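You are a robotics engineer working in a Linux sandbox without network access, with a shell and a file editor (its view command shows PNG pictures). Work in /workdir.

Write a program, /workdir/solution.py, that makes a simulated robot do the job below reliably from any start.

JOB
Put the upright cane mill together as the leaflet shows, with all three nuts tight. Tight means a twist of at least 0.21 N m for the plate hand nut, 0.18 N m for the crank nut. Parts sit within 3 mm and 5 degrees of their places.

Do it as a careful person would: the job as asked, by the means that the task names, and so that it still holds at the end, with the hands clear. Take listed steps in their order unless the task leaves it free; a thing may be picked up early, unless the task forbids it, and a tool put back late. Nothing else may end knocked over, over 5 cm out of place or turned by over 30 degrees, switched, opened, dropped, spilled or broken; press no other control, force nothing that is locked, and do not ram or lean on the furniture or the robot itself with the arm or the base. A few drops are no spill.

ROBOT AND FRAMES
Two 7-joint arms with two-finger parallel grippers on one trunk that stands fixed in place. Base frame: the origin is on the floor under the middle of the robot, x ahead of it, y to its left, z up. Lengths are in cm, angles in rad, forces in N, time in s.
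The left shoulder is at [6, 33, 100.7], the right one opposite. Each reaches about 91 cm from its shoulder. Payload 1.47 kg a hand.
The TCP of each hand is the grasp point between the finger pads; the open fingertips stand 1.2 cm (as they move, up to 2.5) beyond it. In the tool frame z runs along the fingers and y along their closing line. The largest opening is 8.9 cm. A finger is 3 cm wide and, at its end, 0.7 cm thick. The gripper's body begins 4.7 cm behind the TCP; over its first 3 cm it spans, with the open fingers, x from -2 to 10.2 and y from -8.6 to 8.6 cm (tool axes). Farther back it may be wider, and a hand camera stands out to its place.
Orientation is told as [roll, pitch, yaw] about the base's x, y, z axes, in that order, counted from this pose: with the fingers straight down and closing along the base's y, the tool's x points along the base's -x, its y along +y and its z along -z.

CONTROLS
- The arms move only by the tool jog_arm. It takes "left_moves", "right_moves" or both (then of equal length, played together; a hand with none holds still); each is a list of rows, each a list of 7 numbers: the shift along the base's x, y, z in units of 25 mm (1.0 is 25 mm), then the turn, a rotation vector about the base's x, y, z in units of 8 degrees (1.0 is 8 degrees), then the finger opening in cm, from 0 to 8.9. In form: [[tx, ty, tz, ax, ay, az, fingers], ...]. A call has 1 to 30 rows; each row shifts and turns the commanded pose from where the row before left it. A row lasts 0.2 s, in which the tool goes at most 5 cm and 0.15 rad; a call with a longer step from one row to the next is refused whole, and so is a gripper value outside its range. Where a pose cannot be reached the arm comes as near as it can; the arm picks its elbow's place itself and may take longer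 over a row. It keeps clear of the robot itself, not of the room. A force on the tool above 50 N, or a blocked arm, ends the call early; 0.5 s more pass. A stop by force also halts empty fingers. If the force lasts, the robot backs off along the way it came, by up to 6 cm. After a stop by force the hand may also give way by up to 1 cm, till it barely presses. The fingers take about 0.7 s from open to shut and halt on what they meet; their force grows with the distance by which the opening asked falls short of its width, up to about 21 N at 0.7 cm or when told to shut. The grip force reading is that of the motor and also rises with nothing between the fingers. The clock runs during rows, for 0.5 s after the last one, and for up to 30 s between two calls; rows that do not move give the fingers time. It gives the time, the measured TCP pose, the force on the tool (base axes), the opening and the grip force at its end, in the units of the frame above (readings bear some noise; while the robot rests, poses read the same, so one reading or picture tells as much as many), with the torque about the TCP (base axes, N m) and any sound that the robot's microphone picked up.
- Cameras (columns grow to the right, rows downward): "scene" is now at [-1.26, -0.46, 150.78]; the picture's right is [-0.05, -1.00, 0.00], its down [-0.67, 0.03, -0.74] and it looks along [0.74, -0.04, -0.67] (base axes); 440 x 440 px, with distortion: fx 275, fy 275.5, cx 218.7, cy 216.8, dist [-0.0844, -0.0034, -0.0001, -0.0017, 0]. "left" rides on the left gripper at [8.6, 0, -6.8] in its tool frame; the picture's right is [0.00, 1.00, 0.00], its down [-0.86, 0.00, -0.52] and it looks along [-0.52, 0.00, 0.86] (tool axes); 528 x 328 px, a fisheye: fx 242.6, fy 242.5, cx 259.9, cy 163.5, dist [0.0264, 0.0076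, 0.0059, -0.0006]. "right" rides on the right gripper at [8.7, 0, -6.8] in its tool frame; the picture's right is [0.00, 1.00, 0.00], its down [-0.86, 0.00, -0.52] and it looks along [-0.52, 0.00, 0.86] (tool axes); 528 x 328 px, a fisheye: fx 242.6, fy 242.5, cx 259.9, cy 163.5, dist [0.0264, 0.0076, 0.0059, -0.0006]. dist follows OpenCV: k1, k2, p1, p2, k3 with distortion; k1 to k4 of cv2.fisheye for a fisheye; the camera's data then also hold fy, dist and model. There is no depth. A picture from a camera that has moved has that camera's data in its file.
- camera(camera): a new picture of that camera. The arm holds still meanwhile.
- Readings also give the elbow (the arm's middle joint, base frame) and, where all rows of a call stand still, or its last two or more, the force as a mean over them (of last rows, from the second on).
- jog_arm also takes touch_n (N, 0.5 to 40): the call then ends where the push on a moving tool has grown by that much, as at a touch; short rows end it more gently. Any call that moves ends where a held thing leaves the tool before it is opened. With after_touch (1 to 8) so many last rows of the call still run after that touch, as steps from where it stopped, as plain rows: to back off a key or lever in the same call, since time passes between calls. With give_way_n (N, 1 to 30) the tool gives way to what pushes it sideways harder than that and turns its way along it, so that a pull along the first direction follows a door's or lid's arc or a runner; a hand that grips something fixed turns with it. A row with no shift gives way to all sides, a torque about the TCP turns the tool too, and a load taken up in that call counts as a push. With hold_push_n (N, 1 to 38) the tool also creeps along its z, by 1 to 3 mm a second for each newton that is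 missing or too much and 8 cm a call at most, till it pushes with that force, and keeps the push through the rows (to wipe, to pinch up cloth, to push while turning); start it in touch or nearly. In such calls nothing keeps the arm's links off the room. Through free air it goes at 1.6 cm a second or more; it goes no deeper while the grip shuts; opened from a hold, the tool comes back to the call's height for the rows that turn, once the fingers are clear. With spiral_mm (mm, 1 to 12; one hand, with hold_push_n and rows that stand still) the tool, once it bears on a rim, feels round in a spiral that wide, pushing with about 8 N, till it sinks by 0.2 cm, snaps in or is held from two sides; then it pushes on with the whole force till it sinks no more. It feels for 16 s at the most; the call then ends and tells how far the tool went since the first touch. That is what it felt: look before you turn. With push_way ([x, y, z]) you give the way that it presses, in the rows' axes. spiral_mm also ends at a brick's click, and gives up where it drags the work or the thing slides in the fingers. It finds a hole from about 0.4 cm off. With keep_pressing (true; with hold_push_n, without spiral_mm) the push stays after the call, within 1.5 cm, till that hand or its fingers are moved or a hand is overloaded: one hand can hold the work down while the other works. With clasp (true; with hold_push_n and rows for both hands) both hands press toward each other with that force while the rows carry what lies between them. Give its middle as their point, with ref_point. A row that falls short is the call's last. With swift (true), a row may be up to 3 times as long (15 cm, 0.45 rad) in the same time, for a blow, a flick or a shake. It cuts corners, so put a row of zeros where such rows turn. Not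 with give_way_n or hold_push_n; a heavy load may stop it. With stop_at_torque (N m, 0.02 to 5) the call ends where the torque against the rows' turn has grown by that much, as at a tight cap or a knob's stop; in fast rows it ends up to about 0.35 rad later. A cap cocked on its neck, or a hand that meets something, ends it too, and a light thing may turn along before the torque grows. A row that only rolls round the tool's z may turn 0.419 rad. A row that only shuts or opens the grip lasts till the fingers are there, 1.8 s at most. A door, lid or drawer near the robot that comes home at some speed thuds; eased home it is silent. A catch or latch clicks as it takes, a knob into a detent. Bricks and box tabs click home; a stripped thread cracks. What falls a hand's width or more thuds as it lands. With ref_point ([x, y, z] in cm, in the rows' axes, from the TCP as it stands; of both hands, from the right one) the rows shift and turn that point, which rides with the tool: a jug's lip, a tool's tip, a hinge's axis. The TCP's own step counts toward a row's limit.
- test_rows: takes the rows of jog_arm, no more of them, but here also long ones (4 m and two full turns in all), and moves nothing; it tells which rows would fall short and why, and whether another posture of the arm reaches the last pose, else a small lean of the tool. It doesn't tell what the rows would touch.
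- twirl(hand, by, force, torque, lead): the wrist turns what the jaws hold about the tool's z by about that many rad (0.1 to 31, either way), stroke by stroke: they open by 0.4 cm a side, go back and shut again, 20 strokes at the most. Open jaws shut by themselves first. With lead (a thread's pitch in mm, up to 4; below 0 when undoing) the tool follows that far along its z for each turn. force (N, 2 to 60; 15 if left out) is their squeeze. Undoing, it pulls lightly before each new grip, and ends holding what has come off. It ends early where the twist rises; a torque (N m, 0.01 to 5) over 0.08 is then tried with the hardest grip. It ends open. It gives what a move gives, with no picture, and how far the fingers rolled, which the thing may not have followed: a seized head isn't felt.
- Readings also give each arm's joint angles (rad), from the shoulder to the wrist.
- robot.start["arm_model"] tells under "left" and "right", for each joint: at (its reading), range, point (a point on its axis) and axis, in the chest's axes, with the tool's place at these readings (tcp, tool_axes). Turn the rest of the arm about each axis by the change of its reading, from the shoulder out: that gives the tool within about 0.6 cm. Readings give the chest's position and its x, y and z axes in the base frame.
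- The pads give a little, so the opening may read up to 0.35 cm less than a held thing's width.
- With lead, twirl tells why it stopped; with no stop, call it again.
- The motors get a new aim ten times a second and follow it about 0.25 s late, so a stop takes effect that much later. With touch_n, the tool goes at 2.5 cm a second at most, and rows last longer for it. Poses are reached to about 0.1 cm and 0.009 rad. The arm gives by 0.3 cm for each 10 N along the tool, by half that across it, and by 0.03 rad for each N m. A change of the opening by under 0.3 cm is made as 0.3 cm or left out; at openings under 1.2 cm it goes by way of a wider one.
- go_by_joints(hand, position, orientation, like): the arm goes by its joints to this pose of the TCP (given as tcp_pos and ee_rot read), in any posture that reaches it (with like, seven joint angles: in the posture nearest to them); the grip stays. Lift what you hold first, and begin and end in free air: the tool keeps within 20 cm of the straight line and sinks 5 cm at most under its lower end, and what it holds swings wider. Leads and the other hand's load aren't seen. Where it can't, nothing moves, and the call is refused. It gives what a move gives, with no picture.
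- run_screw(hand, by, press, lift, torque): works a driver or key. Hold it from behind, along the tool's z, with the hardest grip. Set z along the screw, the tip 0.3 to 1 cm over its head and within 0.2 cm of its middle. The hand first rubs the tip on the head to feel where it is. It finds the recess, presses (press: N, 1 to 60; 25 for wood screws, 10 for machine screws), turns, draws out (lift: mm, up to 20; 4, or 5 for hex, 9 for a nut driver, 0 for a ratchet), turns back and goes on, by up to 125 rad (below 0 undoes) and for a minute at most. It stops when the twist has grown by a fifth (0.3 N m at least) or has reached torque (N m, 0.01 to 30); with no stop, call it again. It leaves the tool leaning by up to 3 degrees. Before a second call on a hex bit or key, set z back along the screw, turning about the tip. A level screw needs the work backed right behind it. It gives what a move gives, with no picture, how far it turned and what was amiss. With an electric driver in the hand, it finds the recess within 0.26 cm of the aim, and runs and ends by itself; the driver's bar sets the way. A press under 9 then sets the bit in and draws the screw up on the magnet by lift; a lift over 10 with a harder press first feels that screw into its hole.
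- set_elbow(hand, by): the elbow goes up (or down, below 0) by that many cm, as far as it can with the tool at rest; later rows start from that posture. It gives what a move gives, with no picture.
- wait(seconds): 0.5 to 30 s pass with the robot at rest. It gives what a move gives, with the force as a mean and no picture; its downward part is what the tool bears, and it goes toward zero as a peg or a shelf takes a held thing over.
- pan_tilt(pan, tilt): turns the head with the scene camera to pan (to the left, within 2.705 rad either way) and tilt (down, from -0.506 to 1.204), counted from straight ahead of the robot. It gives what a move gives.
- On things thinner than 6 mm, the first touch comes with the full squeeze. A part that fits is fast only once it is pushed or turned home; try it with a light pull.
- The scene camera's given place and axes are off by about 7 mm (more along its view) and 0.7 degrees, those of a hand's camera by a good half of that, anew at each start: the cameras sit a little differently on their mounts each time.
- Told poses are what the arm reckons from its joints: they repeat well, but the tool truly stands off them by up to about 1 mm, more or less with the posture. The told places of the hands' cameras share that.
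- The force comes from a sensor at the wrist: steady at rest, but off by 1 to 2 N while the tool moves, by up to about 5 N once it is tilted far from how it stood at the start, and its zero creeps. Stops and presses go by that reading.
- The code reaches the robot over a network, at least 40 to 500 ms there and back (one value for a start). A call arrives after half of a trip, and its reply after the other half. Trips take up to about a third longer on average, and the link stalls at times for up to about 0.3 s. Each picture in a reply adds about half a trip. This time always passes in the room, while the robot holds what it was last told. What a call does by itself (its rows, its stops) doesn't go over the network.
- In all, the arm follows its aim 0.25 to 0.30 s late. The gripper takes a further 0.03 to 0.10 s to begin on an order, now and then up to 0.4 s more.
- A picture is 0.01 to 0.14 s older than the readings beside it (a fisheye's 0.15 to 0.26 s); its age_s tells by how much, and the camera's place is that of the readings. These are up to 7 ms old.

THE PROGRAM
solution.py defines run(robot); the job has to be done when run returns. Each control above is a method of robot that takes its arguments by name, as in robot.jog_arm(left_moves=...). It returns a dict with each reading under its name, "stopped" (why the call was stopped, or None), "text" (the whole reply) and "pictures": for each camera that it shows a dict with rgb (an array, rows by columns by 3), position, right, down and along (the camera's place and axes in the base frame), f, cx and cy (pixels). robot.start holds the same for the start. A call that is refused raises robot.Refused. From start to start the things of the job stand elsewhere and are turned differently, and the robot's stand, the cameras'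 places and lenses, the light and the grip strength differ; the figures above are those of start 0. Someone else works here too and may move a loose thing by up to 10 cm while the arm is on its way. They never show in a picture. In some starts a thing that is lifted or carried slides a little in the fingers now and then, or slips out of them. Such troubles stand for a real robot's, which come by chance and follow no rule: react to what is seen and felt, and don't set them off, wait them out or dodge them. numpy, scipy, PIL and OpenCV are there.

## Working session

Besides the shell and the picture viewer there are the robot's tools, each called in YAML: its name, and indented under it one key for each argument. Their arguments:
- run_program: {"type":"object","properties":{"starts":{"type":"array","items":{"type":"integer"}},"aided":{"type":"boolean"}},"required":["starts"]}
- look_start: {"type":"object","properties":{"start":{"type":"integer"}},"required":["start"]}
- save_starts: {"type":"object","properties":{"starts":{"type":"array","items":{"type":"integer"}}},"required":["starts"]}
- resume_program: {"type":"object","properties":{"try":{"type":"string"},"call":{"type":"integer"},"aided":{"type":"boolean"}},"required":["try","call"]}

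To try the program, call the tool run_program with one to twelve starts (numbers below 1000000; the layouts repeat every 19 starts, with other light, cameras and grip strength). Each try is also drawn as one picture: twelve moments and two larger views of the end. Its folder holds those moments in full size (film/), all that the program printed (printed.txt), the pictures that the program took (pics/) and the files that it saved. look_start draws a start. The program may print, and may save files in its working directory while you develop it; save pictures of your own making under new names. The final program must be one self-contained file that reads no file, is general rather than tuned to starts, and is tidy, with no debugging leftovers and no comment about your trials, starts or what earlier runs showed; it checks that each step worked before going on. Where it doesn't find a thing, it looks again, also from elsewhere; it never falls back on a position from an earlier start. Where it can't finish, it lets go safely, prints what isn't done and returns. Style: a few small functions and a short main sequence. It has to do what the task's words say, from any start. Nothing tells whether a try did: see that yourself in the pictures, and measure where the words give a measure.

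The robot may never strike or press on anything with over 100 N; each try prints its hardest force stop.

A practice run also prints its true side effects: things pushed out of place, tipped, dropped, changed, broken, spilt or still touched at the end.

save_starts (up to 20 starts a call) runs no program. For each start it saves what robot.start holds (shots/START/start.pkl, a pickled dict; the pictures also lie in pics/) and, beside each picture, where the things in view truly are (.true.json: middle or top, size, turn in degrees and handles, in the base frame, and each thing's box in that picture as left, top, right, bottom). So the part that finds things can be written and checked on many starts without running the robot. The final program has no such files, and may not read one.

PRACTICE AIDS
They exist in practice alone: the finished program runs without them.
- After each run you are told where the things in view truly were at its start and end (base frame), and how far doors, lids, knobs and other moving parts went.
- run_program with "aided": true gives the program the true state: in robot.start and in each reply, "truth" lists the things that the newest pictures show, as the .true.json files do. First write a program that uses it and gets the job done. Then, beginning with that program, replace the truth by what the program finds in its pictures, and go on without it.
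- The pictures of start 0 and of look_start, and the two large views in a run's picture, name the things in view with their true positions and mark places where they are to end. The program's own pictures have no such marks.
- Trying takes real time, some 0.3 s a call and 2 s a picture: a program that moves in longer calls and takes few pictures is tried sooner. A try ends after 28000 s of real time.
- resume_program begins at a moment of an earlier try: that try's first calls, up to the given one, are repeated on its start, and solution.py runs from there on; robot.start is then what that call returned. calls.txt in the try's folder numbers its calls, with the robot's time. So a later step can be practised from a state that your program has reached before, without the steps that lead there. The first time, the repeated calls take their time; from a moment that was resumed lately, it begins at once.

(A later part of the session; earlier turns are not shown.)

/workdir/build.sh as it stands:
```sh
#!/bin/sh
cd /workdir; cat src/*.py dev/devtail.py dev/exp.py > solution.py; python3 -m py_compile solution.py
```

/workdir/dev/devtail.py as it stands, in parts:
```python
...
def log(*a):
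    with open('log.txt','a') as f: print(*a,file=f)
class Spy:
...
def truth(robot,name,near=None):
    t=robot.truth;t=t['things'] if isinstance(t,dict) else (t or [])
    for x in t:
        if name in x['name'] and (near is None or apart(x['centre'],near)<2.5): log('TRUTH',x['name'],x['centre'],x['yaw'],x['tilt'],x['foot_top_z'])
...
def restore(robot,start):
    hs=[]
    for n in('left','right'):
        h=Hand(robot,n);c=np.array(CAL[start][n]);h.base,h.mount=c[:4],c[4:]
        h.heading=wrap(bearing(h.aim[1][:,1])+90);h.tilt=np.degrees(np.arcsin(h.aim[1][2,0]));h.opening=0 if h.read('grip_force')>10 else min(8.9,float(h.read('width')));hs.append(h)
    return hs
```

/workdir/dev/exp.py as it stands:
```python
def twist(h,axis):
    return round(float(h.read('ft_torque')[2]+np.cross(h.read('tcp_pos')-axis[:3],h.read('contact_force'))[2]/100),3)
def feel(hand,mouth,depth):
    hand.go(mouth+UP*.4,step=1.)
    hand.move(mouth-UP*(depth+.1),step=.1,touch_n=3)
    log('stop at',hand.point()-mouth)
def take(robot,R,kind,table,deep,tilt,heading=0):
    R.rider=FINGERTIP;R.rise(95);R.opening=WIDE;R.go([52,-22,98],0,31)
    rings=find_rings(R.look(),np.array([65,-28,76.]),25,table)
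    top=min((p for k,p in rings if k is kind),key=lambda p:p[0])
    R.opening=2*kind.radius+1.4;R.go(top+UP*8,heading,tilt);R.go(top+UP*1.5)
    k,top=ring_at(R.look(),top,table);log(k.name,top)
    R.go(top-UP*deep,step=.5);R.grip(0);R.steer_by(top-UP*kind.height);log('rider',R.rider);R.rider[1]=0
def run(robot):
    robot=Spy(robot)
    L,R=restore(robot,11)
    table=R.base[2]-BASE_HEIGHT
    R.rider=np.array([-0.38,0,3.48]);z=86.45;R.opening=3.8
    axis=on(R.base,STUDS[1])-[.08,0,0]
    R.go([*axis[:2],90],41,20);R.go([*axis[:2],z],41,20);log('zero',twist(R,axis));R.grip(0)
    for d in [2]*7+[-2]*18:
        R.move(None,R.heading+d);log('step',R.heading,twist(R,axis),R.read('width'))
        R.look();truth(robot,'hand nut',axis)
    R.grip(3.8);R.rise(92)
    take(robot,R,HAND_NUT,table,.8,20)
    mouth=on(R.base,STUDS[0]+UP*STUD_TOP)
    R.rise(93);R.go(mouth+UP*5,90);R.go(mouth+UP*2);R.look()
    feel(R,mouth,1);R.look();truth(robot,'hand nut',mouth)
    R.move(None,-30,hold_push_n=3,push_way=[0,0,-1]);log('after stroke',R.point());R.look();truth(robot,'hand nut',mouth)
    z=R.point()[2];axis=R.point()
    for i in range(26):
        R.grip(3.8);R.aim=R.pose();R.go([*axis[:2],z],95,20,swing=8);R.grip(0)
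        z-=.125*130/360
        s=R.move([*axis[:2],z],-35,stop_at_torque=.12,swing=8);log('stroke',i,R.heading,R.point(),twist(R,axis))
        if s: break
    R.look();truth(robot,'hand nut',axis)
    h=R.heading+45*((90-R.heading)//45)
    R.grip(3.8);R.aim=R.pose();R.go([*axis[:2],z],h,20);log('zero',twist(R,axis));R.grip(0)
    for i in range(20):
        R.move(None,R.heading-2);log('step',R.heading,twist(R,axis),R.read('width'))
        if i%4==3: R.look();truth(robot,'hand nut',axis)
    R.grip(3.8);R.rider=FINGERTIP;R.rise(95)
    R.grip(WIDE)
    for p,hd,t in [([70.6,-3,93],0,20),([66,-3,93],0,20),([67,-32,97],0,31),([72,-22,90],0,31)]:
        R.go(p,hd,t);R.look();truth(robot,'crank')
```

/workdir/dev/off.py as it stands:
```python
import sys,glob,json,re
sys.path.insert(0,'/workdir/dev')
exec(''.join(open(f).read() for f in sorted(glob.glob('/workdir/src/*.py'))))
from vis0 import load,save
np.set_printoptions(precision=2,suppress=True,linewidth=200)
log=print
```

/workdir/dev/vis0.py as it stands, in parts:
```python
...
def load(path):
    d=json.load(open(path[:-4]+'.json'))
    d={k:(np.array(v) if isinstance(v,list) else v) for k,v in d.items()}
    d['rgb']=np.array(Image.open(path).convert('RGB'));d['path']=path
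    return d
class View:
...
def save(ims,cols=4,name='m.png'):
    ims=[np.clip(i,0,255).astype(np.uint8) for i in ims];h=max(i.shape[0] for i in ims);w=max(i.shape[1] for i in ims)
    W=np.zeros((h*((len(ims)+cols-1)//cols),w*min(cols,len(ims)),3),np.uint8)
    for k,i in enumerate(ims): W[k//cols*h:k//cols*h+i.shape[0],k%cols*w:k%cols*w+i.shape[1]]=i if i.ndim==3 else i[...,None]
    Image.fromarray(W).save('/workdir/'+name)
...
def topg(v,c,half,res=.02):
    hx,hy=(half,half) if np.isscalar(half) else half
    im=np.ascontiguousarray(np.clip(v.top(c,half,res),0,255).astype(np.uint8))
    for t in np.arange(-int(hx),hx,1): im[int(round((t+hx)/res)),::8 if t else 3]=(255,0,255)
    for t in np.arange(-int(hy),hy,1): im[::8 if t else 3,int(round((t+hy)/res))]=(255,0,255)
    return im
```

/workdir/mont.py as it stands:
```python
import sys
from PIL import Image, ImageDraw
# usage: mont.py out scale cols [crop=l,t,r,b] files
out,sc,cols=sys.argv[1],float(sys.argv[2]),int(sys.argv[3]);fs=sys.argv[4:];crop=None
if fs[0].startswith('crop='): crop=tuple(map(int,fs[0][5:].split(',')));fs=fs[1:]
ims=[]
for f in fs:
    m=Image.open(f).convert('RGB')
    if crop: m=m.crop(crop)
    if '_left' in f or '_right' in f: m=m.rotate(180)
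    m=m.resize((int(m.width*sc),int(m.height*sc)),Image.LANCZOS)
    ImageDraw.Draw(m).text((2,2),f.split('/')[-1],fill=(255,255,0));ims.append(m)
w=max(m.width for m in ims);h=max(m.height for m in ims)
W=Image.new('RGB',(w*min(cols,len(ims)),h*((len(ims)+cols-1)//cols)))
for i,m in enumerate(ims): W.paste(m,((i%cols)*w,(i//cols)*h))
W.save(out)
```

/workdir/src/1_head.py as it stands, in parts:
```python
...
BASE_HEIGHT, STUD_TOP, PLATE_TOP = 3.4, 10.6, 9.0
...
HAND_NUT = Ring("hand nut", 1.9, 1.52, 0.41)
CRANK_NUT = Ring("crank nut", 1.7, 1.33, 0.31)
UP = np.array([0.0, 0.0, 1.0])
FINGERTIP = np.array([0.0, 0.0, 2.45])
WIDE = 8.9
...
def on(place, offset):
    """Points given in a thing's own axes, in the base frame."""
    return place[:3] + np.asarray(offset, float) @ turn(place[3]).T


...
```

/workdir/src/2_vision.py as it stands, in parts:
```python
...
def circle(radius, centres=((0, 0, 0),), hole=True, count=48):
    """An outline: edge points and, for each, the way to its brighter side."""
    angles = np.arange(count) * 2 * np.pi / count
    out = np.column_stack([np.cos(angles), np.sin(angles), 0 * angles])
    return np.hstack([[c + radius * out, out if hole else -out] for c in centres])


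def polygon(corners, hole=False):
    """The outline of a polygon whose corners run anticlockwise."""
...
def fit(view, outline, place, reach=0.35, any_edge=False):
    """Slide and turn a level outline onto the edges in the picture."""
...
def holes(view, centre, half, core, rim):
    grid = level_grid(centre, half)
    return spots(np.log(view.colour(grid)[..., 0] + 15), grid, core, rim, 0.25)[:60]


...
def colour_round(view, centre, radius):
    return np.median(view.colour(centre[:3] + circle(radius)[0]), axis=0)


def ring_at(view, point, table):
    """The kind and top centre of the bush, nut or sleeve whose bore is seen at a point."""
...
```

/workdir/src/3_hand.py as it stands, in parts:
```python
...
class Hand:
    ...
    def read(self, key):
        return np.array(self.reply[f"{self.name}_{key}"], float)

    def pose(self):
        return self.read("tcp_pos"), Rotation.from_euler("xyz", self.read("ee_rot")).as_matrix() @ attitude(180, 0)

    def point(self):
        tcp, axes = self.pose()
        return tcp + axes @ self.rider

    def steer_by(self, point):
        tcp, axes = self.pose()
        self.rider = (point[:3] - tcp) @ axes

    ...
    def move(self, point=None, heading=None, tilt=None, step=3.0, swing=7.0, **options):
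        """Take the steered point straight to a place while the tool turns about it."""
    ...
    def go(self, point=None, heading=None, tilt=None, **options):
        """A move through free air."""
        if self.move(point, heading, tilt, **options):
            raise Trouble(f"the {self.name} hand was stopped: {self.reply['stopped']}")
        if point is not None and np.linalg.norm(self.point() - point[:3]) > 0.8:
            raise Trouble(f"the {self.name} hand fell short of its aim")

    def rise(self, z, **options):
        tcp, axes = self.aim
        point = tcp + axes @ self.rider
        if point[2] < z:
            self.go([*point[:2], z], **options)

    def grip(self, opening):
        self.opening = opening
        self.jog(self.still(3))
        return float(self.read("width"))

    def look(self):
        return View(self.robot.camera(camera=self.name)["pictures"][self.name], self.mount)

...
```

resume_program:
  try: "010_start11"
  call: 400
  aided: true

```text
start 11: the program crashed; ended at 1006 s after 58 calls; force stops 0; side effects: none; picture: runs/011_start11/film.png
truly, at the start (base frame, cm): brass bush middle [60.9, -17.6, 75.1], turned -67.0 degrees; brass bush middle [55.4, -23.2, 75.1], turned -120.0 degrees; brass bush middle [55.3, -36.0, 75.1], turned -100.0 degrees; brass bush middle [60.2, -22.4, 75.1], turned -84.0 degrees; brass bush middle [55.8, -30.7, 75.1], turned -114.0 degrees; brass bush middle [61.2, -35.7, 75.1], turned -112.0 degrees; driving roller middle [71.0, 37.5, 81.7], turned -90.0 degrees; side roller middle [71.0, 29.0, 79.9], turned -90.0 degrees; side roller middle [71.0, 20.5, 79.9], turned -90.0 degrees; cane guide middle [71.1, 14.2, 78.6], turned -90.0 degrees; spacer sleeve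 middle [53.4, -42.5, 78.0], turned -83.0 degrees; spacer sleeve middle [72.3, -37.5, 78.0], turned -70.0 degrees; mill top plate middle [57.0, 20.3, 75.5], turned -84.0 degrees; mill crank middle [82.4, -16.7, 76.7], turned -65.0 degrees; plate hand nut middle [66.8, -21.5, 74.9], turned -69.0 degrees; plate hand nut middle [74.0, -31.7, 74.9], turned -96.0 degrees
truly, at the end (base frame, cm): brass bush middle [70.6, -3.0, 86.3], turned -101.0 degrees; brass bush middle [67.5, 0.8, 86.3], turned -28.0 degrees; brass bush middle [67.4, -6.8, 86.3], turned -28.0 degrees; driving roller middle [70.6, -3.0, 83.8], turned -94.0 degrees; side roller middle [67.4, -6.7, 82.0], turned -103.0 degrees; side roller middle [67.4, 0.8, 82.0], turned -98.0 degrees; cane guide middle [66.8, -3.0, 79.7], turned -90.0 degrees; spacer sleeve middle [70.1, 4.8, 81.4], turned -63.0 degrees; spacer sleeve middle [70.0, -10.8, 81.4], turned -44.0 degrees; mill top plate middle [69.0, -3.0, 86.9], turned -90.0 degrees; mill crank middle [82.4, -16.7, 76.7], turned -65.0 degrees; plate hand nut middle [66.8, -21.5, 74.9], turned -69.0 degrees; plate hand nut middle [70.0, -10.8, 87.3], turned -70.0 degrees; crank nut middle [82.1, -37.5, 74.9], turned -75.0 degrees
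Traceback (most recent call last):
  File "solution.py", line 417, in run
    take(robot,R,HAND_NUT,table,.8,20)
    ~~~~^^^^^^^^^^^^^^^^^^^^^^^^^^^^^^
  File "solution.py", line 402, in take
    top=min((p for k,p in rings if k is kind),key=lambda p:p[0])
ValueError: min() iterable argument is empty
```

```bash
cd /workdir; grep -E "^[^ ]|stopped|sound" runs/011_start11/log.txt | sed -e 's/TRUTH plate hand nut//' -e 's/; the commanded.*//' -e 's/\(\.[0-9][0-9][0-9]\)[0-9]*/\1/g' | awk '/^ \[/{printf "%s",$0;next}{printf "\n%s",$0}' | cut -c1-200; ls runs/011_start11/pics/*.png | tail -5
```

```text
zero -0.031
step 43.0 -0.258 2.75 [70.0, -10.8, 87.3] -71.0 0 [86.4, 88.3]
step 45.0 -0.347 2.81 [70.0, -10.8, 87.3] -69.0 0 [86.4, 88.3]
step 47.0 -0.366 2.81 [70.0, -10.8, 87.3] -67.0 0 [86.4, 88.3]
step 49.0 -0.375 2.81 [70.0, -10.8, 87.3] -65.0 0 [86.4, 88.3]
step 51.0 -0.153 2.81 [70.0, -10.8, 87.3] -63.0 0 [86.4, 88.3]
step 53.0 -0.277 2.81 [70.0, -10.8, 87.3] -61.0 0 [86.4, 88.3]
step 55.0 -0.096 2.81 [70.0, -10.8, 87.3] -59.0 0 [86.4, 88.3]
step 53.0 0.175 2.75 [70.0, -10.8, 87.3] -59.0 0 [86.4, 88.3]
step 51.0 0.173 2.75 [70.0, -10.8, 87.3] -61.0 0 [86.4, 88.3]
step 49.0 0.308 2.75 [70.0, -10.8, 87.3] -63.0 0 [86.4, 88.3]
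step 47.0 0.15 2.75 [70.0, -10.8, 87.3] -64.0 0 [86.4, 88.3]
step 45.0 0.071 2.81 [70.0, -10.8, 87.3] -66.0 0 [86.4, 88.3]
step 43.0 0.255 2.81 [70.0, -10.8, 87.3] -67.0 0 [86.4, 88.3]
step 41.0 0.187 2.84 [70.0, -10.8, 87.3] -67.0 0 [86.4, 88.3]
step 39.0 0.217 2.87 [70.0, -10.8, 87.3] -68.0 0 [86.4, 88.3]
step 37.0 0.251 2.87 [70.0, -10.8, 87.3] -68.0 0 [86.4, 88.3]
step 35.0 0.278 2.92 [70.0, -10.8, 87.3] -69.0 0 [86.4, 88.3]
step 33.0 0.139 2.92 [70.0, -10.8, 87.3] -69.0 0 [86.4, 88.3]
step 31.0 0.211 2.96 [70.0, -10.8, 87.3] -69.0 0 [86.4, 88.3]
step 29.0 0.109 2.96 [70.0, -10.8, 87.3] -69.0 0 [86.4, 88.3]
step 27.0 0.065 2.96 [70.0, -10.8, 87.3] -69.0 0 [86.4, 88.3]
step 25.0 0.178 2.99 [70.0, -10.8, 87.3] -70.0 0 [86.4, 88.3]
step 23.0 0.107 2.99 [70.0, -10.8, 87.3] -70.0 0 [86.4, 88.3]
step 21.0 0.137 2.99 [70.0, -10.8, 87.3] -70.0 0 [86.4, 88.3]
step 19.0 -0.06 2.99 [70.0, -10.8, 87.3] -70.0 0 [86.4, 88.3]
runs/011_start11/pics/505_right.png
runs/011_start11/pics/507_right.png
runs/011_start11/pics/509_right.png
runs/011_start11/pics/511_right.png
runs/011_start11/pics/516_right.png
```

```bash
cd /workdir && python3 - <<'E'
s=open('dev/exp.py').read()
a=s.index("    R.go([*axis[:2],90],41,20)");b=s.index("    take(robot,R,HAND_NUT")
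s=s[:a]+s[b:]
s=s.replace("top=min((p for k,p in rings if k is kind),key=lambda p:p[0])","top=np.array([74,-31.7,75.9])")
s=s.replace("    k,top=ring_at(R.look(),top,table);log(k.name,top)","    top=fit(R.look(),circle(.4),top).place[:3];log(top)")
open('dev/exp.py','w').write(s)
E
./build.sh; python3 mont.py m.png 2 1 runs/011_start11/pics/516_right.png
```

```text
(no output)
```

resume_program:
  try: "010_start11"
  call: 400
  aided: true

```text
start 11: the program ran to its end; ended at 1105 s after 81 calls; force stops 0; side effects: none; picture: runs/012_start11/film.png
truly, at the start (base frame, cm): brass bush middle [60.9, -17.6, 75.1], turned -67.0 degrees; brass bush middle [55.4, -23.2, 75.1], turned -120.0 degrees; brass bush middle [55.3, -36.0, 75.1], turned -100.0 degrees; brass bush middle [60.2, -22.4, 75.1], turned -84.0 degrees; brass bush middle [55.8, -30.7, 75.1], turned -114.0 degrees; brass bush middle [61.2, -35.7, 75.1], turned -112.0 degrees; driving roller middle [71.0, 37.5, 81.7], turned -90.0 degrees; side roller middle [71.0, 29.0, 79.9], turned -90.0 degrees; side roller middle [71.0, 20.5, 79.9], turned -90.0 degrees; cane guide middle [71.1, 14.2, 78.6], turned -90.0 degrees; spacer sleeve middle [53.4, -42.5, 78.0], turned -83.0 degrees; spacer sleeve middle [72.3, -37.5, 78.0], turned -70.0 degrees; mill top plate middle [57.0, 20.3, 75.5], turned -84.0 degrees; mill crank middle [82.4, -16.7, 76.7], turned -65.0 degrees; plate hand nut middle [66.8, -21.5, 74.9], turned -69.0 degrees; plate hand nut middle [74.0, -31.7, 74.9], turned -96.0 degrees
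truly, at the end (base frame, cm): brass bush middle [70.6, -3.0, 86.3], turned -101.0 degrees; brass bush middle [67.5, 0.8, 86.3], turned -28.0 degrees; brass bush middle [67.4, -6.8, 86.3], turned -28.0 degrees; driving roller middle [70.6, -3.0, 83.8], turned -94.0 degrees; side roller middle [67.4, -6.7, 82.0], turned -103.0 degrees; side roller middle [67.4, 0.8, 82.0], turned -98.0 degrees; cane guide middle [66.8, -3.0, 79.7], turned -90.0 degrees; spacer sleeve middle [70.1, 4.8, 81.4], turned -63.0 degrees; spacer sleeve middle [70.0, -10.8, 81.4], turned -44.0 degrees; mill top plate middle [69.0, -3.0, 86.9], turned -90.0 degrees; mill crank middle [82.4, -16.7, 76.7], turned -65.0 degrees; plate hand nut middle [66.8, -21.5, 74.9], turned -69.0 degrees; plate hand nut middle [70.0, -10.8, 87.3], turned -71.0 degrees; crank nut middle [82.1, -37.5, 74.9], turned -75.0 degrees; leaflet middle [100.5, 10.2, 87.3], turned -83.0 degrees
```

```bash
cd /workdir; grep -E "^[^ ]|stopped|sound" runs/012_start11/log.txt | sed -e 's/TRUTH plate hand nut//' -e 's/; the commanded.*//' -e 's/\(\.[0-9][0-9][0-9]\)[0-9]*/\1/g' | awk '/^ \[/{printf "%s",$0;next}{printf "\n%s",$0}' | cut -c1-200; ls runs/012_start11/pics/*.png | tail -5
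```

```text
[ 73.99 -31.64  75.9 ]
rider [-0.38 -0.02  3.45]
  #14 jog r t968.8 [70.13 3.96 90.45] [0.003 0.347 -1.569] F[0.2 -0.2 0.0] T[0.01 0.07 0.0] w0.0 g18.6 {'touch_n': 3} stopped in row 16 (right hand): the force on the tool changed by as much as was as
stop at [ 0.06 -0.01 -0.95]
after stroke [70.12  4.83 87.13]
stroke 0 -35.0 [70.12  4.87 87.19] -0.067
stroke 1 -35.0 [70.06  4.84 87.06] -0.078
stroke 2 -35.0 [70.17  4.78 87.14] -0.078
stroke 3 -35.0 [70.12  4.83 87.11] -0.067
stroke 4 -35.0 [70.13  4.81 87.11] -0.068
  #41 jog r t1050.0 [69.92 4.01 90.47] [0.0 0.351 -1.859] F[-0.3 -0.6 1.9] T[-0.02 0.04 -0.02] w0.0 g18.9 {'stop_at_torque': 0.12} stopped in row 3 (right hand): the held thing left the tool
stroke 5 73.487 [70.16  4.81 87.1 ] -0.021
zero -0.029
step 71.487 0.058 0.68
step 69.487 -0.002 0.68
step 67.487 0.019 0.68
step 65.487 -0.034 0.65
  #51 jog r t1063.7 [69.84 4.0 90.45] [0.002 0.347 -2.037] F[-0.4 -0.6 2.1] T[0.0 0.05 -0.03] w0.0 g18.4  stopped in row 3 (right hand): the held thing left the tool
step 63.249 -0.032 0.0
step 61.249 -0.04 0.0
step 59.249 -0.042 0.0
step 57.249 -0.04 0.0
step 55.249 -0.041 0.0
step 53.249 -0.04 0.0
step 51.249 -0.04 0.0
step 49.249 -0.029 0.0
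step 47.249 -0.051 0.0
step 45.249 -0.028 0.0
step 43.249 -0.021 0.0
step 41.249 -0.04 0.0
step 39.249 -0.039 0.0
step 37.249 -0.031 0.0
step 35.249 -0.038 0.0
step 33.249 -0.039 0.0
TRUTH mill crank [82.4, -16.7, 76.7] -65.0 0 [74.0, 79.4]
TRUTH crank nut [82.1, -37.5, 74.9] -75.0 0 [74.0, 75.7]
TRUTH mill crank [82.4, -16.7, 76.7] -65.0 0 [74.0, 79.4]
TRUTH crank nut [82.1, -37.5, 74.9] -75.0 0 [74.0, 75.7]
TRUTH mill crank [82.4, -16.7, 76.7] -65.0 0 [74.0, 79.4]
TRUTH crank nut [82.1, -37.5, 74.9] -75.0 0 [74.0, 75.7]
TRUTH mill crank [82.4, -16.7, 76.7] -65.0 0 [74.0, 79.4]
TRUTH crank nut [82.1, -37.5, 74.9] -75.0 0 [74.0, 75.7]
runs/012_start11/pics/530_right.png
runs/012_start11/pics/536_right.png
runs/012_start11/pics/538_right.png
runs/012_start11/pics/540_right.png
runs/012_start11/pics/542_right.png
```

View /workdir/m.png

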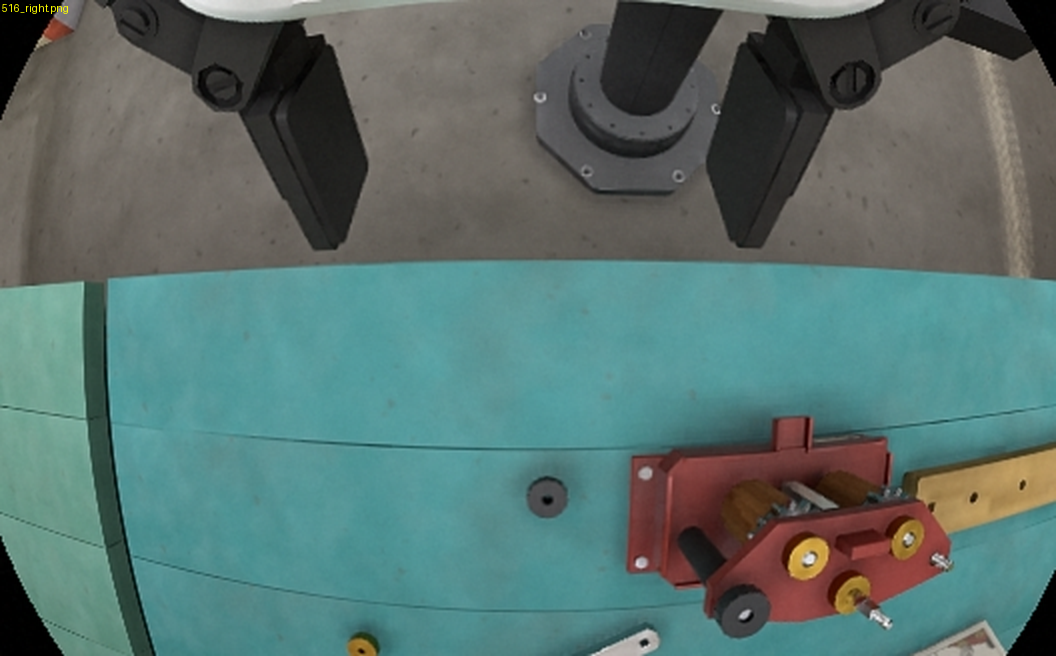

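```bash
cd /workdir && cat > dev/t3.py <<'E'
exec(open('/workdir/dev/off.py').read())
import vis0
M=np.array([0.00264, 0.2514, 0.02731, -0.00098, 0.00652, 0.00247])
V=lambda n:vis0.View(load(f'runs/012_start11/pics/{n}_right.png'),M)
save([vis0.topg(V(542),[82.4,-16.7,75.2],7,.03),vis0.topg(V(540),[82.4,-16.7,75.2],7,.03),vis0.topg(V(536),[70.64,-3,89.8],2.3,.01),vis0.topg(V(538),[70.64,-3,89.8],2.3,.01)],2)
v=View(load('runs/011_start11/pics/516_right.png'),M)
p=np.array([66.8,-21.5,75.9])
print(holes(v,p,5,.4,.95),fit(v,circle(.42),p),fit(v,circle(1.42),p,any_edge=True),colour_round(v,p,.95))
E
python3 dev/t3.py
```

```text
[[ 67.1 -21.4  75.9]
 [ 65.3 -21.6  75.9]] Fit(place=array([ 67.05, -21.42,  75.9 ,  -0.  ]), swell=np.float64(0.019353706705182962), quality=np.float64(0.8958333333333334)) Fit(place=array([ 66.85, -21.45,  75.9 ,  -0.  ]), swell=np.float64(0.2279184279824069), quality=np.float64(0.7916666666666666)) [77.55 77.25 79.41]
```

View /workdir/m.png

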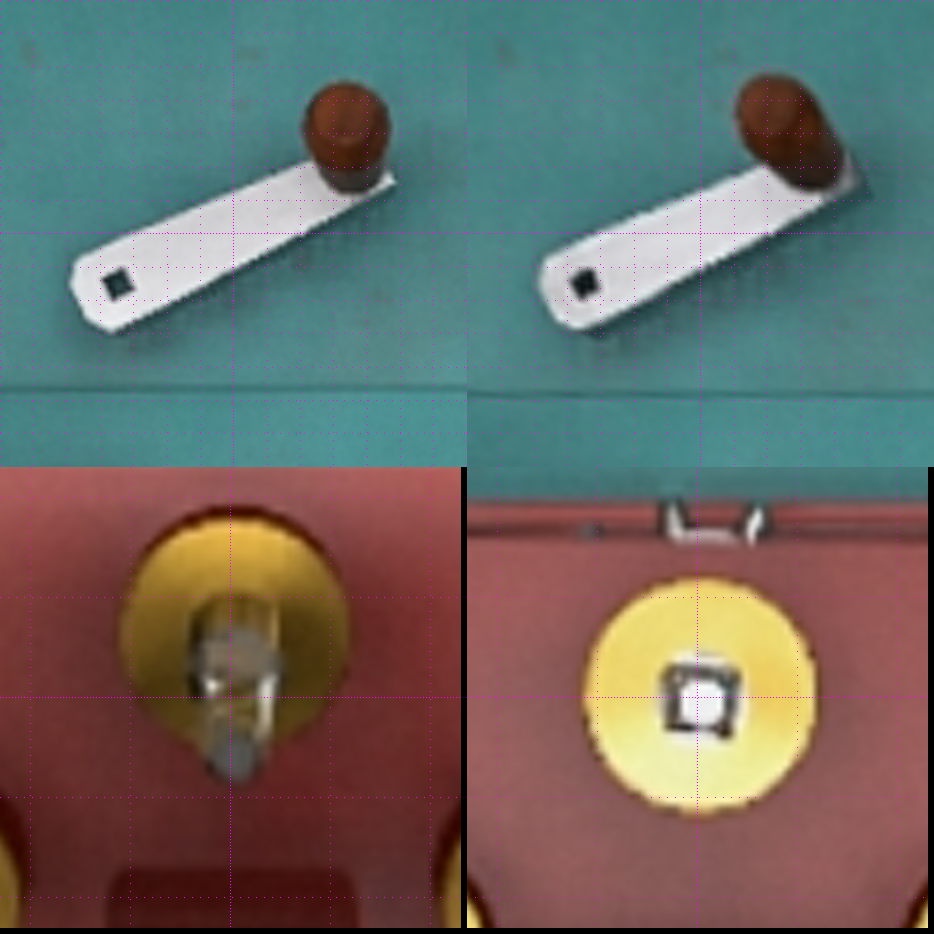

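```bash
cd /workdir && python3 - <<'E'
s=open('dev/exp.py').read()
s=s.replace("[74,-31.7,75.9]","[66.8,-21.5,75.9]")
a=s.index("    R.grip(WIDE)\n    for p,hd")
s=s[:a]+'''    ARM=polygon([(0,-1.22),(6,-.95),(6,.95),(0,1.22)]);ARM=ARM[:,abs(ARM[1,:,1])>.5]
    HOLE=polygon([(-.43,-.43),(.43,-.43),(.43,.43),(-.43,.43)],True)
    OUT=np.hstack([ARM,HOLE,HOLE])
    R.opening=4.5;R.go([72,-22,95],0,30);R.go([72,-22,90])
    f=fit(R.look(),OUT,[80.9,-13.3,table+1.2,-65]);log(f);c=f.place
    knob=on(c,[7.6,0,4.2])
    R.go(knob+UP*3,0,30);R.look();R.go(knob-UP*2,step=.7);R.grip(0);R.steer_by(knob-UP*5.4);R.look()
    R.rise(table+2.5,step=.6);R.look();truth(robot,'mill crank')
    R.go([66,-24,table+2.5]);R.go(None,-c[3]);R.go([66,-24,table+.5],step=1);R.move([66,-24,table-.3],step=.1,touch_n=3);log(R.point())
    R.grip(4.5);R.rider=FINGERTIP;R.rise(82);R.go([57,-24,82],0,20)
    f=fit(R.look(),OUT,[58.4,-24,table+1.2,0],.6);log(f);c=f.place;truth(robot,'mill crank')
    R.go(on(c,[2.8,0,6]),c[3]);R.go(on(c,[2.8,0,-.55]),step=.5);R.grip(0);R.steer_by(c[:3]-UP*1.2);log('rider',R.rider)
    R.rise(77,step=.6);f=fit(R.look(),OUT,[*(R.point()+UP*1.2),R.heading]);log(f,R.point());truth(robot,'mill crank')
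    shaft=on(R.base,UP*13.8)-[.06,0,0]
    R.go([62,-15,93],0);R.go(shaft+UP*2);R.go(shaft+UP*.3,step=.5)
    f=fit(R.look(),OUT,[*(R.point()+UP*1.2),R.heading]);log(f,R.point());truth(robot,'mill crank');R.steer_by(f.place[:3]-UP*1.2)
    feel(R,shaft,2.7);R.look();truth(robot,'mill crank');truth(robot,'driving')
    for hd in (-6,-12,0,8,0):
        R.move(None,hd,swing=1.5,hold_push_n=3,push_way=[0,0,-1]);log(hd,R.point());R.look();truth(robot,'mill crank');truth(robot,'driving')
        if R.point()[2]<88.9: break
'''
open('dev/exp.py','w').write(s)
E
./build.sh
```

```text
(no output)
```

resume_program:
  try: "010_start11"
  call: 400
  aided: true

```text
start 11: the program ran to its end; ended at 1287 s after 144 calls; force stops 0; side effects: cm crank is still touched; picture: runs/013_start11/film.png
truly, at the start (base frame, cm): brass bush middle [60.9, -17.6, 75.1], turned -67.0 degrees; brass bush middle [55.4, -23.2, 75.1], turned -120.0 degrees; brass bush middle [55.3, -36.0, 75.1], turned -100.0 degrees; brass bush middle [60.2, -22.4, 75.1], turned -84.0 degrees; brass bush middle [55.8, -30.7, 75.1], turned -114.0 degrees; brass bush middle [61.2, -35.7, 75.1], turned -112.0 degrees; driving roller middle [71.0, 37.5, 81.7], turned -90.0 degrees; side roller middle [71.0, 29.0, 79.9], turned -90.0 degrees; side roller middle [71.0, 20.5, 79.9], turned -90.0 degrees; cane guide middle [71.1, 14.2, 78.6], turned -90.0 degrees; spacer sleeve middle [53.4, -42.5, 78.0], turned -83.0 degrees; spacer sleeve middle [72.3, -37.5, 78.0], turned -70.0 degrees; mill top plate middle [57.0, 20.3, 75.5], turned -84.0 degrees; mill crank middle [82.4, -16.7, 76.7], turned -65.0 degrees; plate hand nut middle [66.8, -21.5, 74.9], turned -69.0 degrees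; plate hand nut middle [74.0, -31.7, 74.9], turned -96.0 degrees
truly, at the end (base frame, cm): brass bush middle [70.6, -3.0, 86.3], turned -101.0 degrees; brass bush middle [67.5, 0.8, 86.3], turned -28.0 degrees; brass bush middle [67.4, -6.8, 86.3], turned -28.0 degrees; driving roller middle [70.6, -3.0, 83.8], turned -94.0 degrees; side roller middle [67.4, -6.7, 82.0], turned -103.0 degrees; side roller middle [67.4, 0.8, 82.0], turned -98.0 degrees; cane guide middle [66.8, -3.0, 79.7], turned -90.0 degrees; spacer sleeve middle [70.1, 4.8, 81.4], turned -63.0 degrees; spacer sleeve middle [70.0, -10.8, 81.4], turned -44.0 degrees; mill top plate middle [69.0, -3.0, 86.9], turned -90.0 degrees; mill crank middle [74.4, -3.4, 91.5], turned -6.0 degrees; plate hand nut middle [70.0, 4.8, 87.3], turned -7.0 degrees; plate hand nut middle [70.0, -10.8, 87.3], turned -71.0 degrees; crank nut middle [82.1, -37.5, 74.9], turned -75.0 degrees; leaflet middle [100.5, 10.2, 87.3], turned -83.0 degrees
```

```bash
cd /workdir && cat > lg2.sh <<'E'
#!/bin/sh
grep -E "^[^ ]|stopped|sound" $1/log.txt | sed -e 's/^TRUTH/ ||/' -e 's/; the commanded.*//' -e 's/\(\.[0-9][0-9][0-9]\)[0-9]*/\1/g' -e 's/np.float64//g' -e 's/the force on the tool changed by as much as was asked/TOUCH/' -e 's/stopped in row \([0-9]*\) ([a-z]* hand):/@\1/' | awk '/^ \|\|/{printf "%s",$0;next}{printf "\n%s",$0}' | cut -c1-${2:-240}
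E
chmod +x lg2.sh; ./lg2.sh runs/013_start11; echo; ls runs/013_start11/pics/*.png | tail -14 | tr '\n' ' '
```

```text
[ 66.86 -21.49  75.9 ]
rider [-0.4  -0.01  3.49]
  #14 jog r t968.6 [70.09 3.93 91.23] [0.0 0.352 -1.572] F[0.6 0.1 -1.0] T[0.04 0.07 0.0] w2.81 g22.9 {'touch_n': 3} @10 TOUCH
stop at [ 0.01 -0.04 -0.22] || plate hand nut [70.1, 4.8, 88.8] 22.0 0 [87.8, 89.7]
after stroke [70.02  4.81 87.09] || plate hand nut [70.0, 4.8, 88.0] -98.0 0 [87.1, 89.0]
stroke 0 -35.0 [70.17  4.68 86.92] -0.066
stroke 1 -35.0 [70.16  4.7  87.08] -0.104
stroke 2 -35.0 [70.13  4.72 86.95] -0.055
stroke 3 -35.0 [70.15  4.69 86.98] -0.1
stroke 4 -35.0 [70.13  4.72 86.94] -0.08
stroke 5 -35.0 [70.11  4.73 86.95] -0.041
stroke 6 -35.0 [70.07  4.73 86.77] -0.046
stroke 7 -35.0 [70.13  4.71 86.76] -0.042
stroke 8 -35.0 [70.13  4.71 86.72] -0.028
stroke 9 -35.0 [70.03  4.77 86.72] -0.029
stroke 10 -35.0 [70.07  4.78 86.57] -0.025
stroke 11 -35.0 [70.1   4.74 86.6 ] -0.021
stroke 12 -35.0 [70.12  4.73 86.62] -0.063
stroke 13 -35.0 [70.09  4.75 86.42] -0.034
stroke 14 -35.0 [70.11  4.72 86.36] -0.06
  #81 jog r t1182.5 [69.72 4.04 89.85] [0.0 0.354 -1.953] F[-1.7 0.3 0.1] T[0.16 0.03 -0.21] w2.75 g23.1 {'stop_at_torque': 0.12} @5 the torque grew by the amount asked
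stroke 15 68.101 [70.03  4.81 86.43] -0.224 || plate hand nut [70.0, 4.8, 87.3] 1.0 0 [86.4, 88.3]
zero -0.019
step 66.101 0.22 2.75
step 64.101 0.379 2.81
step 62.101 0.181 2.81
step 60.101 0.462 2.81 || plate hand nut [70.0, 4.8, 87.3] -5.0 0 [86.4, 88.3]
step 58.101 0.28 2.84
step 56.101 0.367 2.87
step 54.101 0.105 2.87
step 52.101 0.168 2.92 || plate hand nut [70.0, 4.8, 87.3] -6.0 0 [86.4, 88.3]
step 50.101 0.23 2.92
step 48.101 0.127 2.96
step 46.101 0.046 2.96
step 44.101 0.121 2.96 || plate hand nut [70.0, 4.8, 87.3] -7.0 0 [86.4, 88.3]
step 42.101 0.054 2.99
step 40.101 0.189 2.99
step 38.101 0.174 2.99
step 36.101 -0.043 2.99 || plate hand nut [70.0, 4.8, 87.3] -7.0 0 [86.4, 88.3]
step 34.101 0.049 2.99
step 32.101 -0.211 2.96
step 30.101 -0.102 2.96
step 28.101 -0.004 2.96 || plate hand nut [70.0, 4.8, 87.3] -7.0 0 [86.4, 88.3]
Fit(place=array([ 80.87, -13.25,  75.23, -65.17]), swell=(0.002), quality=(0.967)) || mill crank [82.4, -16.5, 79.2] -64.0 0 [76.5, 81.9]
  #126 jog r t1249.8 [65.47 -25.17 79.5] [-0.003 0.523 -2.005] F[0.1 0.5 -0.8] T[0.04 -0.08 -0.05] w2.31 g23.2 {'touch_n': 3} @9 TOUCH
[ 66.01 -24.01  73.99]
Fit(place=array([ 58.26, -24.11,  75.23,   1.23]), swell=(-0.011), quality=(0.934)) || mill crank [62.1, -24.0, 76.7] 1.0 0 [74.0, 79.4]
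rider [-2.87 -0.01  2.05]
Fit(place=array([ 58.21, -24.17,  78.16,   0.94]), swell=(-0.000), quality=(0.923)) [ 58.19 -24.14  76.96] || mill crank [62.0, -24.0, 79.6] 1.0 0 [76.9, 82.3]
Fit(place=array([70.59, -3.1 , 92.72, -0.3 ]), swell=(-0.007), quality=(0.858)) [70.58 -3.07 91.52] || mill crank [74.4, -3.1, 94.2] 0.0 0 [91.5, 96.9]
  #141 jog r t1283.7 [72.57 -3.02 91.74] [0.0 0.353 -3.138] F[0.2 0.5 0.4] T[-0.03 0.03 -0.05] w2.36 g22.6 {'touch_n': 3} @30 TOUCH
stop at [-0.03 -0.02 -2.41] || mill crank [74.4, -3.0, 91.5] 0.0 0 [88.8, 94.2] || driving roller [70.6, -3.0, 83.8] -94.0 0 [76.4, 91.2]
-6 [70.6  -3.03 88.82] || mill crank [74.4, -3.4, 91.5] -6.0 0 [88.8, 94.2] || driving roller [70.6, -3.0, 83.8] -94.0 0 [76.4, 91.2]

runs/013_start11/pics/552_right.png runs/013_start11/pics/557_right.png runs/013_start11/pics/562_right.png runs/013_start11/pics/567_right.png runs/013_start11/pics/573_right.png runs/013_start11/pics/578_right.png runs/013_start11/pics/580_right.png runs/013_start11/pics/583_right.png runs/013_start11/pics/585_right.png runs/013_start11/pics/593_right.png runs/013_start11/pics/598_right.png runs/013_start11/pics/602_right.png runs/013_start11/pics/606_right.png runs/013_start11/pics/608_right.png 
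```

```bash
cd /workdir && cp dev/exp.py dev/exp_crank.py
python3 - <<'E'
s=open('dev/exp.py').read()
s=s[:s.index("def run")].replace("[66.8,-21.5,75.9]","[82.1,-37.5,75.7]").replace("circle(.4)","circle(.31)")
s+='''def run(robot):
    robot=Spy(robot)
    L,R=restore(robot,11)
    table=R.base[2]-BASE_HEIGHT
    R.rider=np.array([-2.87,0,2.05])
    for hd in (5,15,30,60,0):
        R.move(None,hd,swing=4);log(hd,twist(R,R.base),R.read('contact_force'));R.look();truth(robot,'roller');truth(robot,'mill crank')
    R.grip(3.6);R.rider=FINGERTIP;R.rise(98)
    take(robot,R,CRANK_NUT,table,.8,20)
    mouth=on(R.base,UP*13.8)-[.06,0,0]
    R.look();R.go([65,-25,80]);R.go([62,-12,94],90);R.go(mouth+UP*2);R.look()
    feel(R,mouth,1);R.look();truth(robot,'crank')
    R.move(None,-30,hold_push_n=3,push_way=[0,0,-1]);log('after stroke',R.point());R.look();truth(robot,'crank')
    z=R.point()[2];axis=R.point()
    for i in range(24):
        R.grip(3.6);R.aim=R.pose();R.go([*axis[:2],z],90,20,swing=8);R.grip(0)
        z-=.1*130/360
        s=R.move([*axis[:2],z],-40,stop_at_torque=.12,swing=8);log('stroke',i,R.heading,R.point(),twist(R,axis),R.read('width'));R.look();truth(robot,'crank')
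        if s: break
    R.grip(3.6);R.rider=FINGERTIP;R.rise(98)
'''
open('dev/exp.py','w').write(s)
E
./build.sh
```

```text
(no output)
```

resume_program:
  try: "013_start11"
  call: 544
  aided: true

```text
start 11: the program ran to its end; ended at 1665 s after 151 calls; force stops 0; side effects: none; picture: runs/014_start11/film.png
truly, at the start (base frame, cm): brass bush middle [60.9, -17.6, 75.1], turned -67.0 degrees; brass bush middle [55.4, -23.2, 75.1], turned -120.0 degrees; brass bush middle [55.3, -36.0, 75.1], turned -100.0 degrees; brass bush middle [60.2, -22.4, 75.1], turned -84.0 degrees; brass bush middle [55.8, -30.7, 75.1], turned -114.0 degrees; brass bush middle [61.2, -35.7, 75.1], turned -112.0 degrees; driving roller middle [71.0, 37.5, 81.7], turned -90.0 degrees; side roller middle [71.0, 29.0, 79.9], turned -90.0 degrees; side roller middle [71.0, 20.5, 79.9], turned -90.0 degrees; cane guide middle [71.1, 14.2, 78.6], turned -90.0 degrees; spacer sleeve middle [53.4, -42.5, 78.0], turned -83.0 degrees; spacer sleeve middle [72.3, -37.5, 78.0], turned -70.0 degrees; mill top plate middle [57.0, 20.3, 75.5], turned -84.0 degrees; mill crank middle [82.4, -16.7, 76.7], turned -65.0 degrees; plate hand nut middle [66.8, -21.5, 74.9], turned -69.0 degrees; plate hand nut middle [74.0, -31.7, 74.9], turned -96.0 degrees
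truly, at the end (base frame, cm): brass bush middle [70.6, -3.1, 86.3], turned -118.0 degrees; brass bush middle [67.5, 0.9, 86.3], turned -29.0 degrees; brass bush middle [67.3, -6.8, 86.3], turned -25.0 degrees; driving roller middle [70.6, -3.1, 83.8], turned -169.0 degrees; side roller middle [67.3, -6.8, 82.0], turned -33.0 degrees; side roller middle [67.5, 0.9, 82.0], turned -28.0 degrees; cane guide middle [66.8, -3.0, 79.7], turned -90.0 degrees; spacer sleeve middle [70.1, 4.8, 81.4], turned -63.0 degrees; spacer sleeve middle [70.0, -10.8, 81.4], turned -44.0 degrees; mill top plate middle [69.0, -3.0, 86.9], turned -90.0 degrees; mill crank middle [71.2, -6.9, 91.5], turned -82.0 degrees; plate hand nut middle [70.0, 4.8, 87.3], turned -7.0 degrees; plate hand nut middle [70.0, -10.8, 87.3], turned -71.0 degrees; crank nut middle [70.6, -3.1, 90.9], turned -62.0 degrees; leaflet middle [100.5, 10.2, 87.3], turned -83.0 degrees
```

```bash
cd /workdir; ./lg2.sh runs/014_start11 300 | sed -e 's/ 0 \[[0-9., ]*\]//g'; echo; ls runs/014_start11/pics/*.png | tail -36 | head -14 | tr '\n' ' '
```

```text
5 -0.068 [0.1 0.1 2.9] || driving roller [70.6, -3.0, 83.8] -90.0 || side roller [67.4, -6.8, 82.0] -104.0 || side roller [67.4, 0.8, 82.0] -98.0 || mill crank [74.5, -2.7, 91.5] 5.0
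15 -0.068 [0.9 0.9 2.6] || driving roller [70.6, -2.9, 83.8] -81.0 || side roller [67.5, -6.8, 82.0] -110.0 || side roller [67.4, 0.8, 82.0] -105.0 || mill crank [74.3, -2.0, 91.5] 14.0
30 -0.081 [0.4 0.2 2.8] || driving roller [70.6, -2.9, 83.8] -66.0 || side roller [67.5, -6.9, 82.0] -124.0 || side roller [67.3, 0.8, 82.0] -119.0 || mill crank [74.0, -1.1, 91.5] 29.0
60 -0.064 [1.1 0.6 2.5] || driving roller [70.6, -2.9, 83.8] -36.0 || side roller [67.4, -6.9, 82.0] -153.0 || side roller [67.3, 0.8, 82.0] -150.0 || mill crank [72.6, 0.4, 91.5] 59.0
0 -0.013 [1.4 0.9 3.6] || driving roller [70.6, -3.0, 83.8] -85.0 || side roller [67.3, -6.7, 82.0] -117.0 || side roller [67.5, 0.9, 82.0] -110.0 || mill crank [74.5, -3.0, 91.5] 0.0
[ 82.13 -37.59  75.7 ]
rider [-0.26 -0.    3.22]
  #26 jog r t1336.9 [70.63 -3.86 93.7] [0.004 0.345 -1.567] F[-0.1 0.1 -0.1] T[0.04 -0.06 -0.03] w2.52 g23.0 {'touch_n': 3} @14 TOUCH
stop at [ 0.02  0.01 -0.65] || mill crank [74.6, -2.5, 91.3] 6.0 4 [88.3, 94.3] || crank nut [70.6, -3.0, 91.4] 23.0
after stroke [70.64 -3.07 90.58] || mill crank [74.6, -2.8, 91.3] 4.0 4 [88.3, 94.3] || crank nut [70.6, -3.1, 91.4] -97.0 1 [90.6, 92.3]
stroke 0 -40.0 [70.58 -3.09 90.61] -0.024 2.69 || mill crank [74.7, -3.0, 91.3] 2.0 4 [88.3, 94.3] || crank nut [70.7, -3.2, 91.4] 134.0 1 [90.5, 92.3]
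stroke 1 -40.0 [70.67 -3.03 90.59] -0.008 2.69 || mill crank [74.6, -2.9, 91.3] 2.0 4 [88.3, 94.3] || crank nut [70.7, -3.0, 91.3] 5.0
stroke 2 -40.0 [70.66 -3.05 90.42] 0.02 2.69 || mill crank [74.6, -3.1, 91.3] 0.0 4 [88.3, 94.3] || crank nut [70.7, -3.1, 91.3] -124.0
stroke 3 -40.0 [70.66 -3.07 90.46] 0.001 2.52 || mill crank [74.6, -3.1, 91.3] -2.0 3 [88.3, 94.3] || crank nut [70.6, -3.0, 91.3] 118.0
stroke 4 -40.0 [70.66 -3.07 90.45] -0.009 2.48 || mill crank [74.6, -3.2, 91.3] -3.0 4 [88.3, 94.3] || crank nut [70.6, -3.1, 91.2] -18.0
stroke 5 -40.0 [70.6  -3.1  90.43] -0.017 2.48 || mill crank [74.6, -3.4, 91.3] -6.0 4 [88.3, 94.3] || crank nut [70.6, -3.1, 91.2] -153.0
stroke 6 -40.0 [70.69 -3.08 90.45] 0.01 2.48 || mill crank [74.6, -3.6, 91.3] -9.0 4 [88.3, 94.3] || crank nut [70.6, -3.0, 91.2] 72.0
stroke 7 -40.0 [70.66 -3.02 90.25] 0.016 2.52 || mill crank [74.5, -3.9, 91.3] -12.0 4 [88.3, 94.3] || crank nut [70.6, -3.1, 91.1] -63.0
stroke 8 -40.0 [70.63 -3.1  90.24] -0.008 2.48 || mill crank [74.5, -4.1, 91.3] -14.0 4 [88.3, 94.3] || crank nut [70.7, -3.1, 91.1] 162.0
stroke 9 -40.0 [70.62 -3.03 90.26] -0.004 2.48 || mill crank [74.4, -4.0, 91.3] -15.0 4 [88.3, 94.3] || crank nut [70.6, -3.0, 91.1] 27.0
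stroke 10 -40.0 [70.65 -3.08 90.27] -0.014 2.48 || mill crank [74.4, -4.2, 91.3] -17.0 4 [88.3, 94.3] || crank nut [70.6, -3.1, 91.0] -108.0
stroke 11 -40.0 [70.62 -3.04 90.1 ] 0.012 2.48 || mill crank [74.4, -4.5, 91.3] -21.0 4 [88.2, 94.3] || crank nut [70.7, -3.1, 91.0] 117.0
stroke 12 -40.0 [70.66 -3.1  90.08] -0.009 2.48 || mill crank [74.3, -4.6, 91.3] -23.0 4 [88.3, 94.3] || crank nut [70.7, -3.1, 90.9] -18.0
stroke 13 -40.0 [70.64 -3.06 90.07] -0.006 2.48 || mill crank [74.2, -4.8, 91.3] -26.0 3 [88.4, 94.3] || crank nut [70.6, -3.0, 90.9] -153.0
stroke 14 -40.0 [70.64 -3.04 90.11] 0.012 2.48 || mill crank [74.0, -4.9, 91.4] -29.0 1 [88.6, 94.2] || crank nut [70.6, -3.1, 90.9] 72.0
stroke 15 -40.0 [70.62 -3.09 90.12] -0.002 2.48 || mill crank [70.9, -6.9, 91.5] -86.0 || crank nut [70.6, -3.1, 90.8] -62.0
stroke 16 -40.0 [70.64 -3.08 89.96] 0.009 2.48 || mill crank [67.6, -0.6, 91.5] 141.0 || crank nut [70.6, -3.0, 90.8] 163.0
stroke 17 -40.0 [70.65 -3.1  89.92] 0.01 2.52 || mill crank [74.4, -2.6, 91.5] 7.0 || crank nut [70.6, -3.1, 90.8] 29.0
stroke 18 -40.0 [70.62 -3.08 89.93] 0.035 2.48 || mill crank [68.2, -6.0, 91.5] -128.0 || crank nut [70.5, -3.0, 90.9] -107.0
stroke 19 -40.0 [70.62 -3.11 89.9 ] 0.016 2.48 || mill crank [70.1, 0.7, 91.5] 96.0 || crank nut [70.6, -3.1, 90.8] 118.0
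stroke 20 -40.0 [70.61 -3.12 89.93] 0.034 2.48 || mill crank [73.6, -5.4, 91.5] -38.0 || crank nut [70.5, -3.1, 90.8] -17.0
stroke 21 -40.0 [70.62 -3.09 89.83] 0.039 2.48 || mill crank [66.8, -3.7, 91.5] -170.0 || crank nut [70.5, -3.0, 90.9] -152.0
stroke 22 -40.0 [70.58 -3.04 89.78] -0.013 2.48 || mill crank [72.9, 0.0, 91.5] 53.0 || crank nut [70.6, -3.1, 90.8] 73.0
stroke 23 -40.0 [70.65 -3.07 89.77] -0.015 2.52 || mill crank [71.2, -6.9, 91.5] -82.0 || crank nut [70.6, -3.1, 90.8] -62.0

runs/014_start11/pics/609_right.png runs/014_start11/pics/611_right.png runs/014_start11/pics/613_right.png runs/014_start11/pics/615_right.png runs/014_start11/pics/617_right.png runs/014_start11/pics/619_right.png runs/014_start11/pics/623_right.png runs/014_start11/pics/626_right.png runs/014_start11/pics/629_right.png runs/014_start11/pics/633_right.png runs/014_start11/pics/636_right.png runs/014_start11/pics/638_right.png runs/014_start11/pics/644_right.png runs/014_start11/pics/649_right.png 
```

```bash
cd /workdir
ls runs/014_start11/film runs/008_start11/film; python3 -c "
from PIL import Image
print(Image.open('/workdir/runs/008_start11/film.png').size)"
```

```text
runs/008_start11/film:
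00_0s.png
01_22s.png
02_55s.png
03_98s.png
04_127s.png
05_163s.png
06_205s.png
07_254s.png
08_319s.png
09_447s.png
10_571s.png
11_701s.png

runs/014_start11/film:
00_938s.png
01_987s.png
02_1041s.png
03_1096s.png
04_1155s.png
05_1217s.png
06_1284s.png
07_1355s.png
08_1429s.png
09_1509s.png
10_1590s.png
11_1665s.png
(1280, 1000)
```

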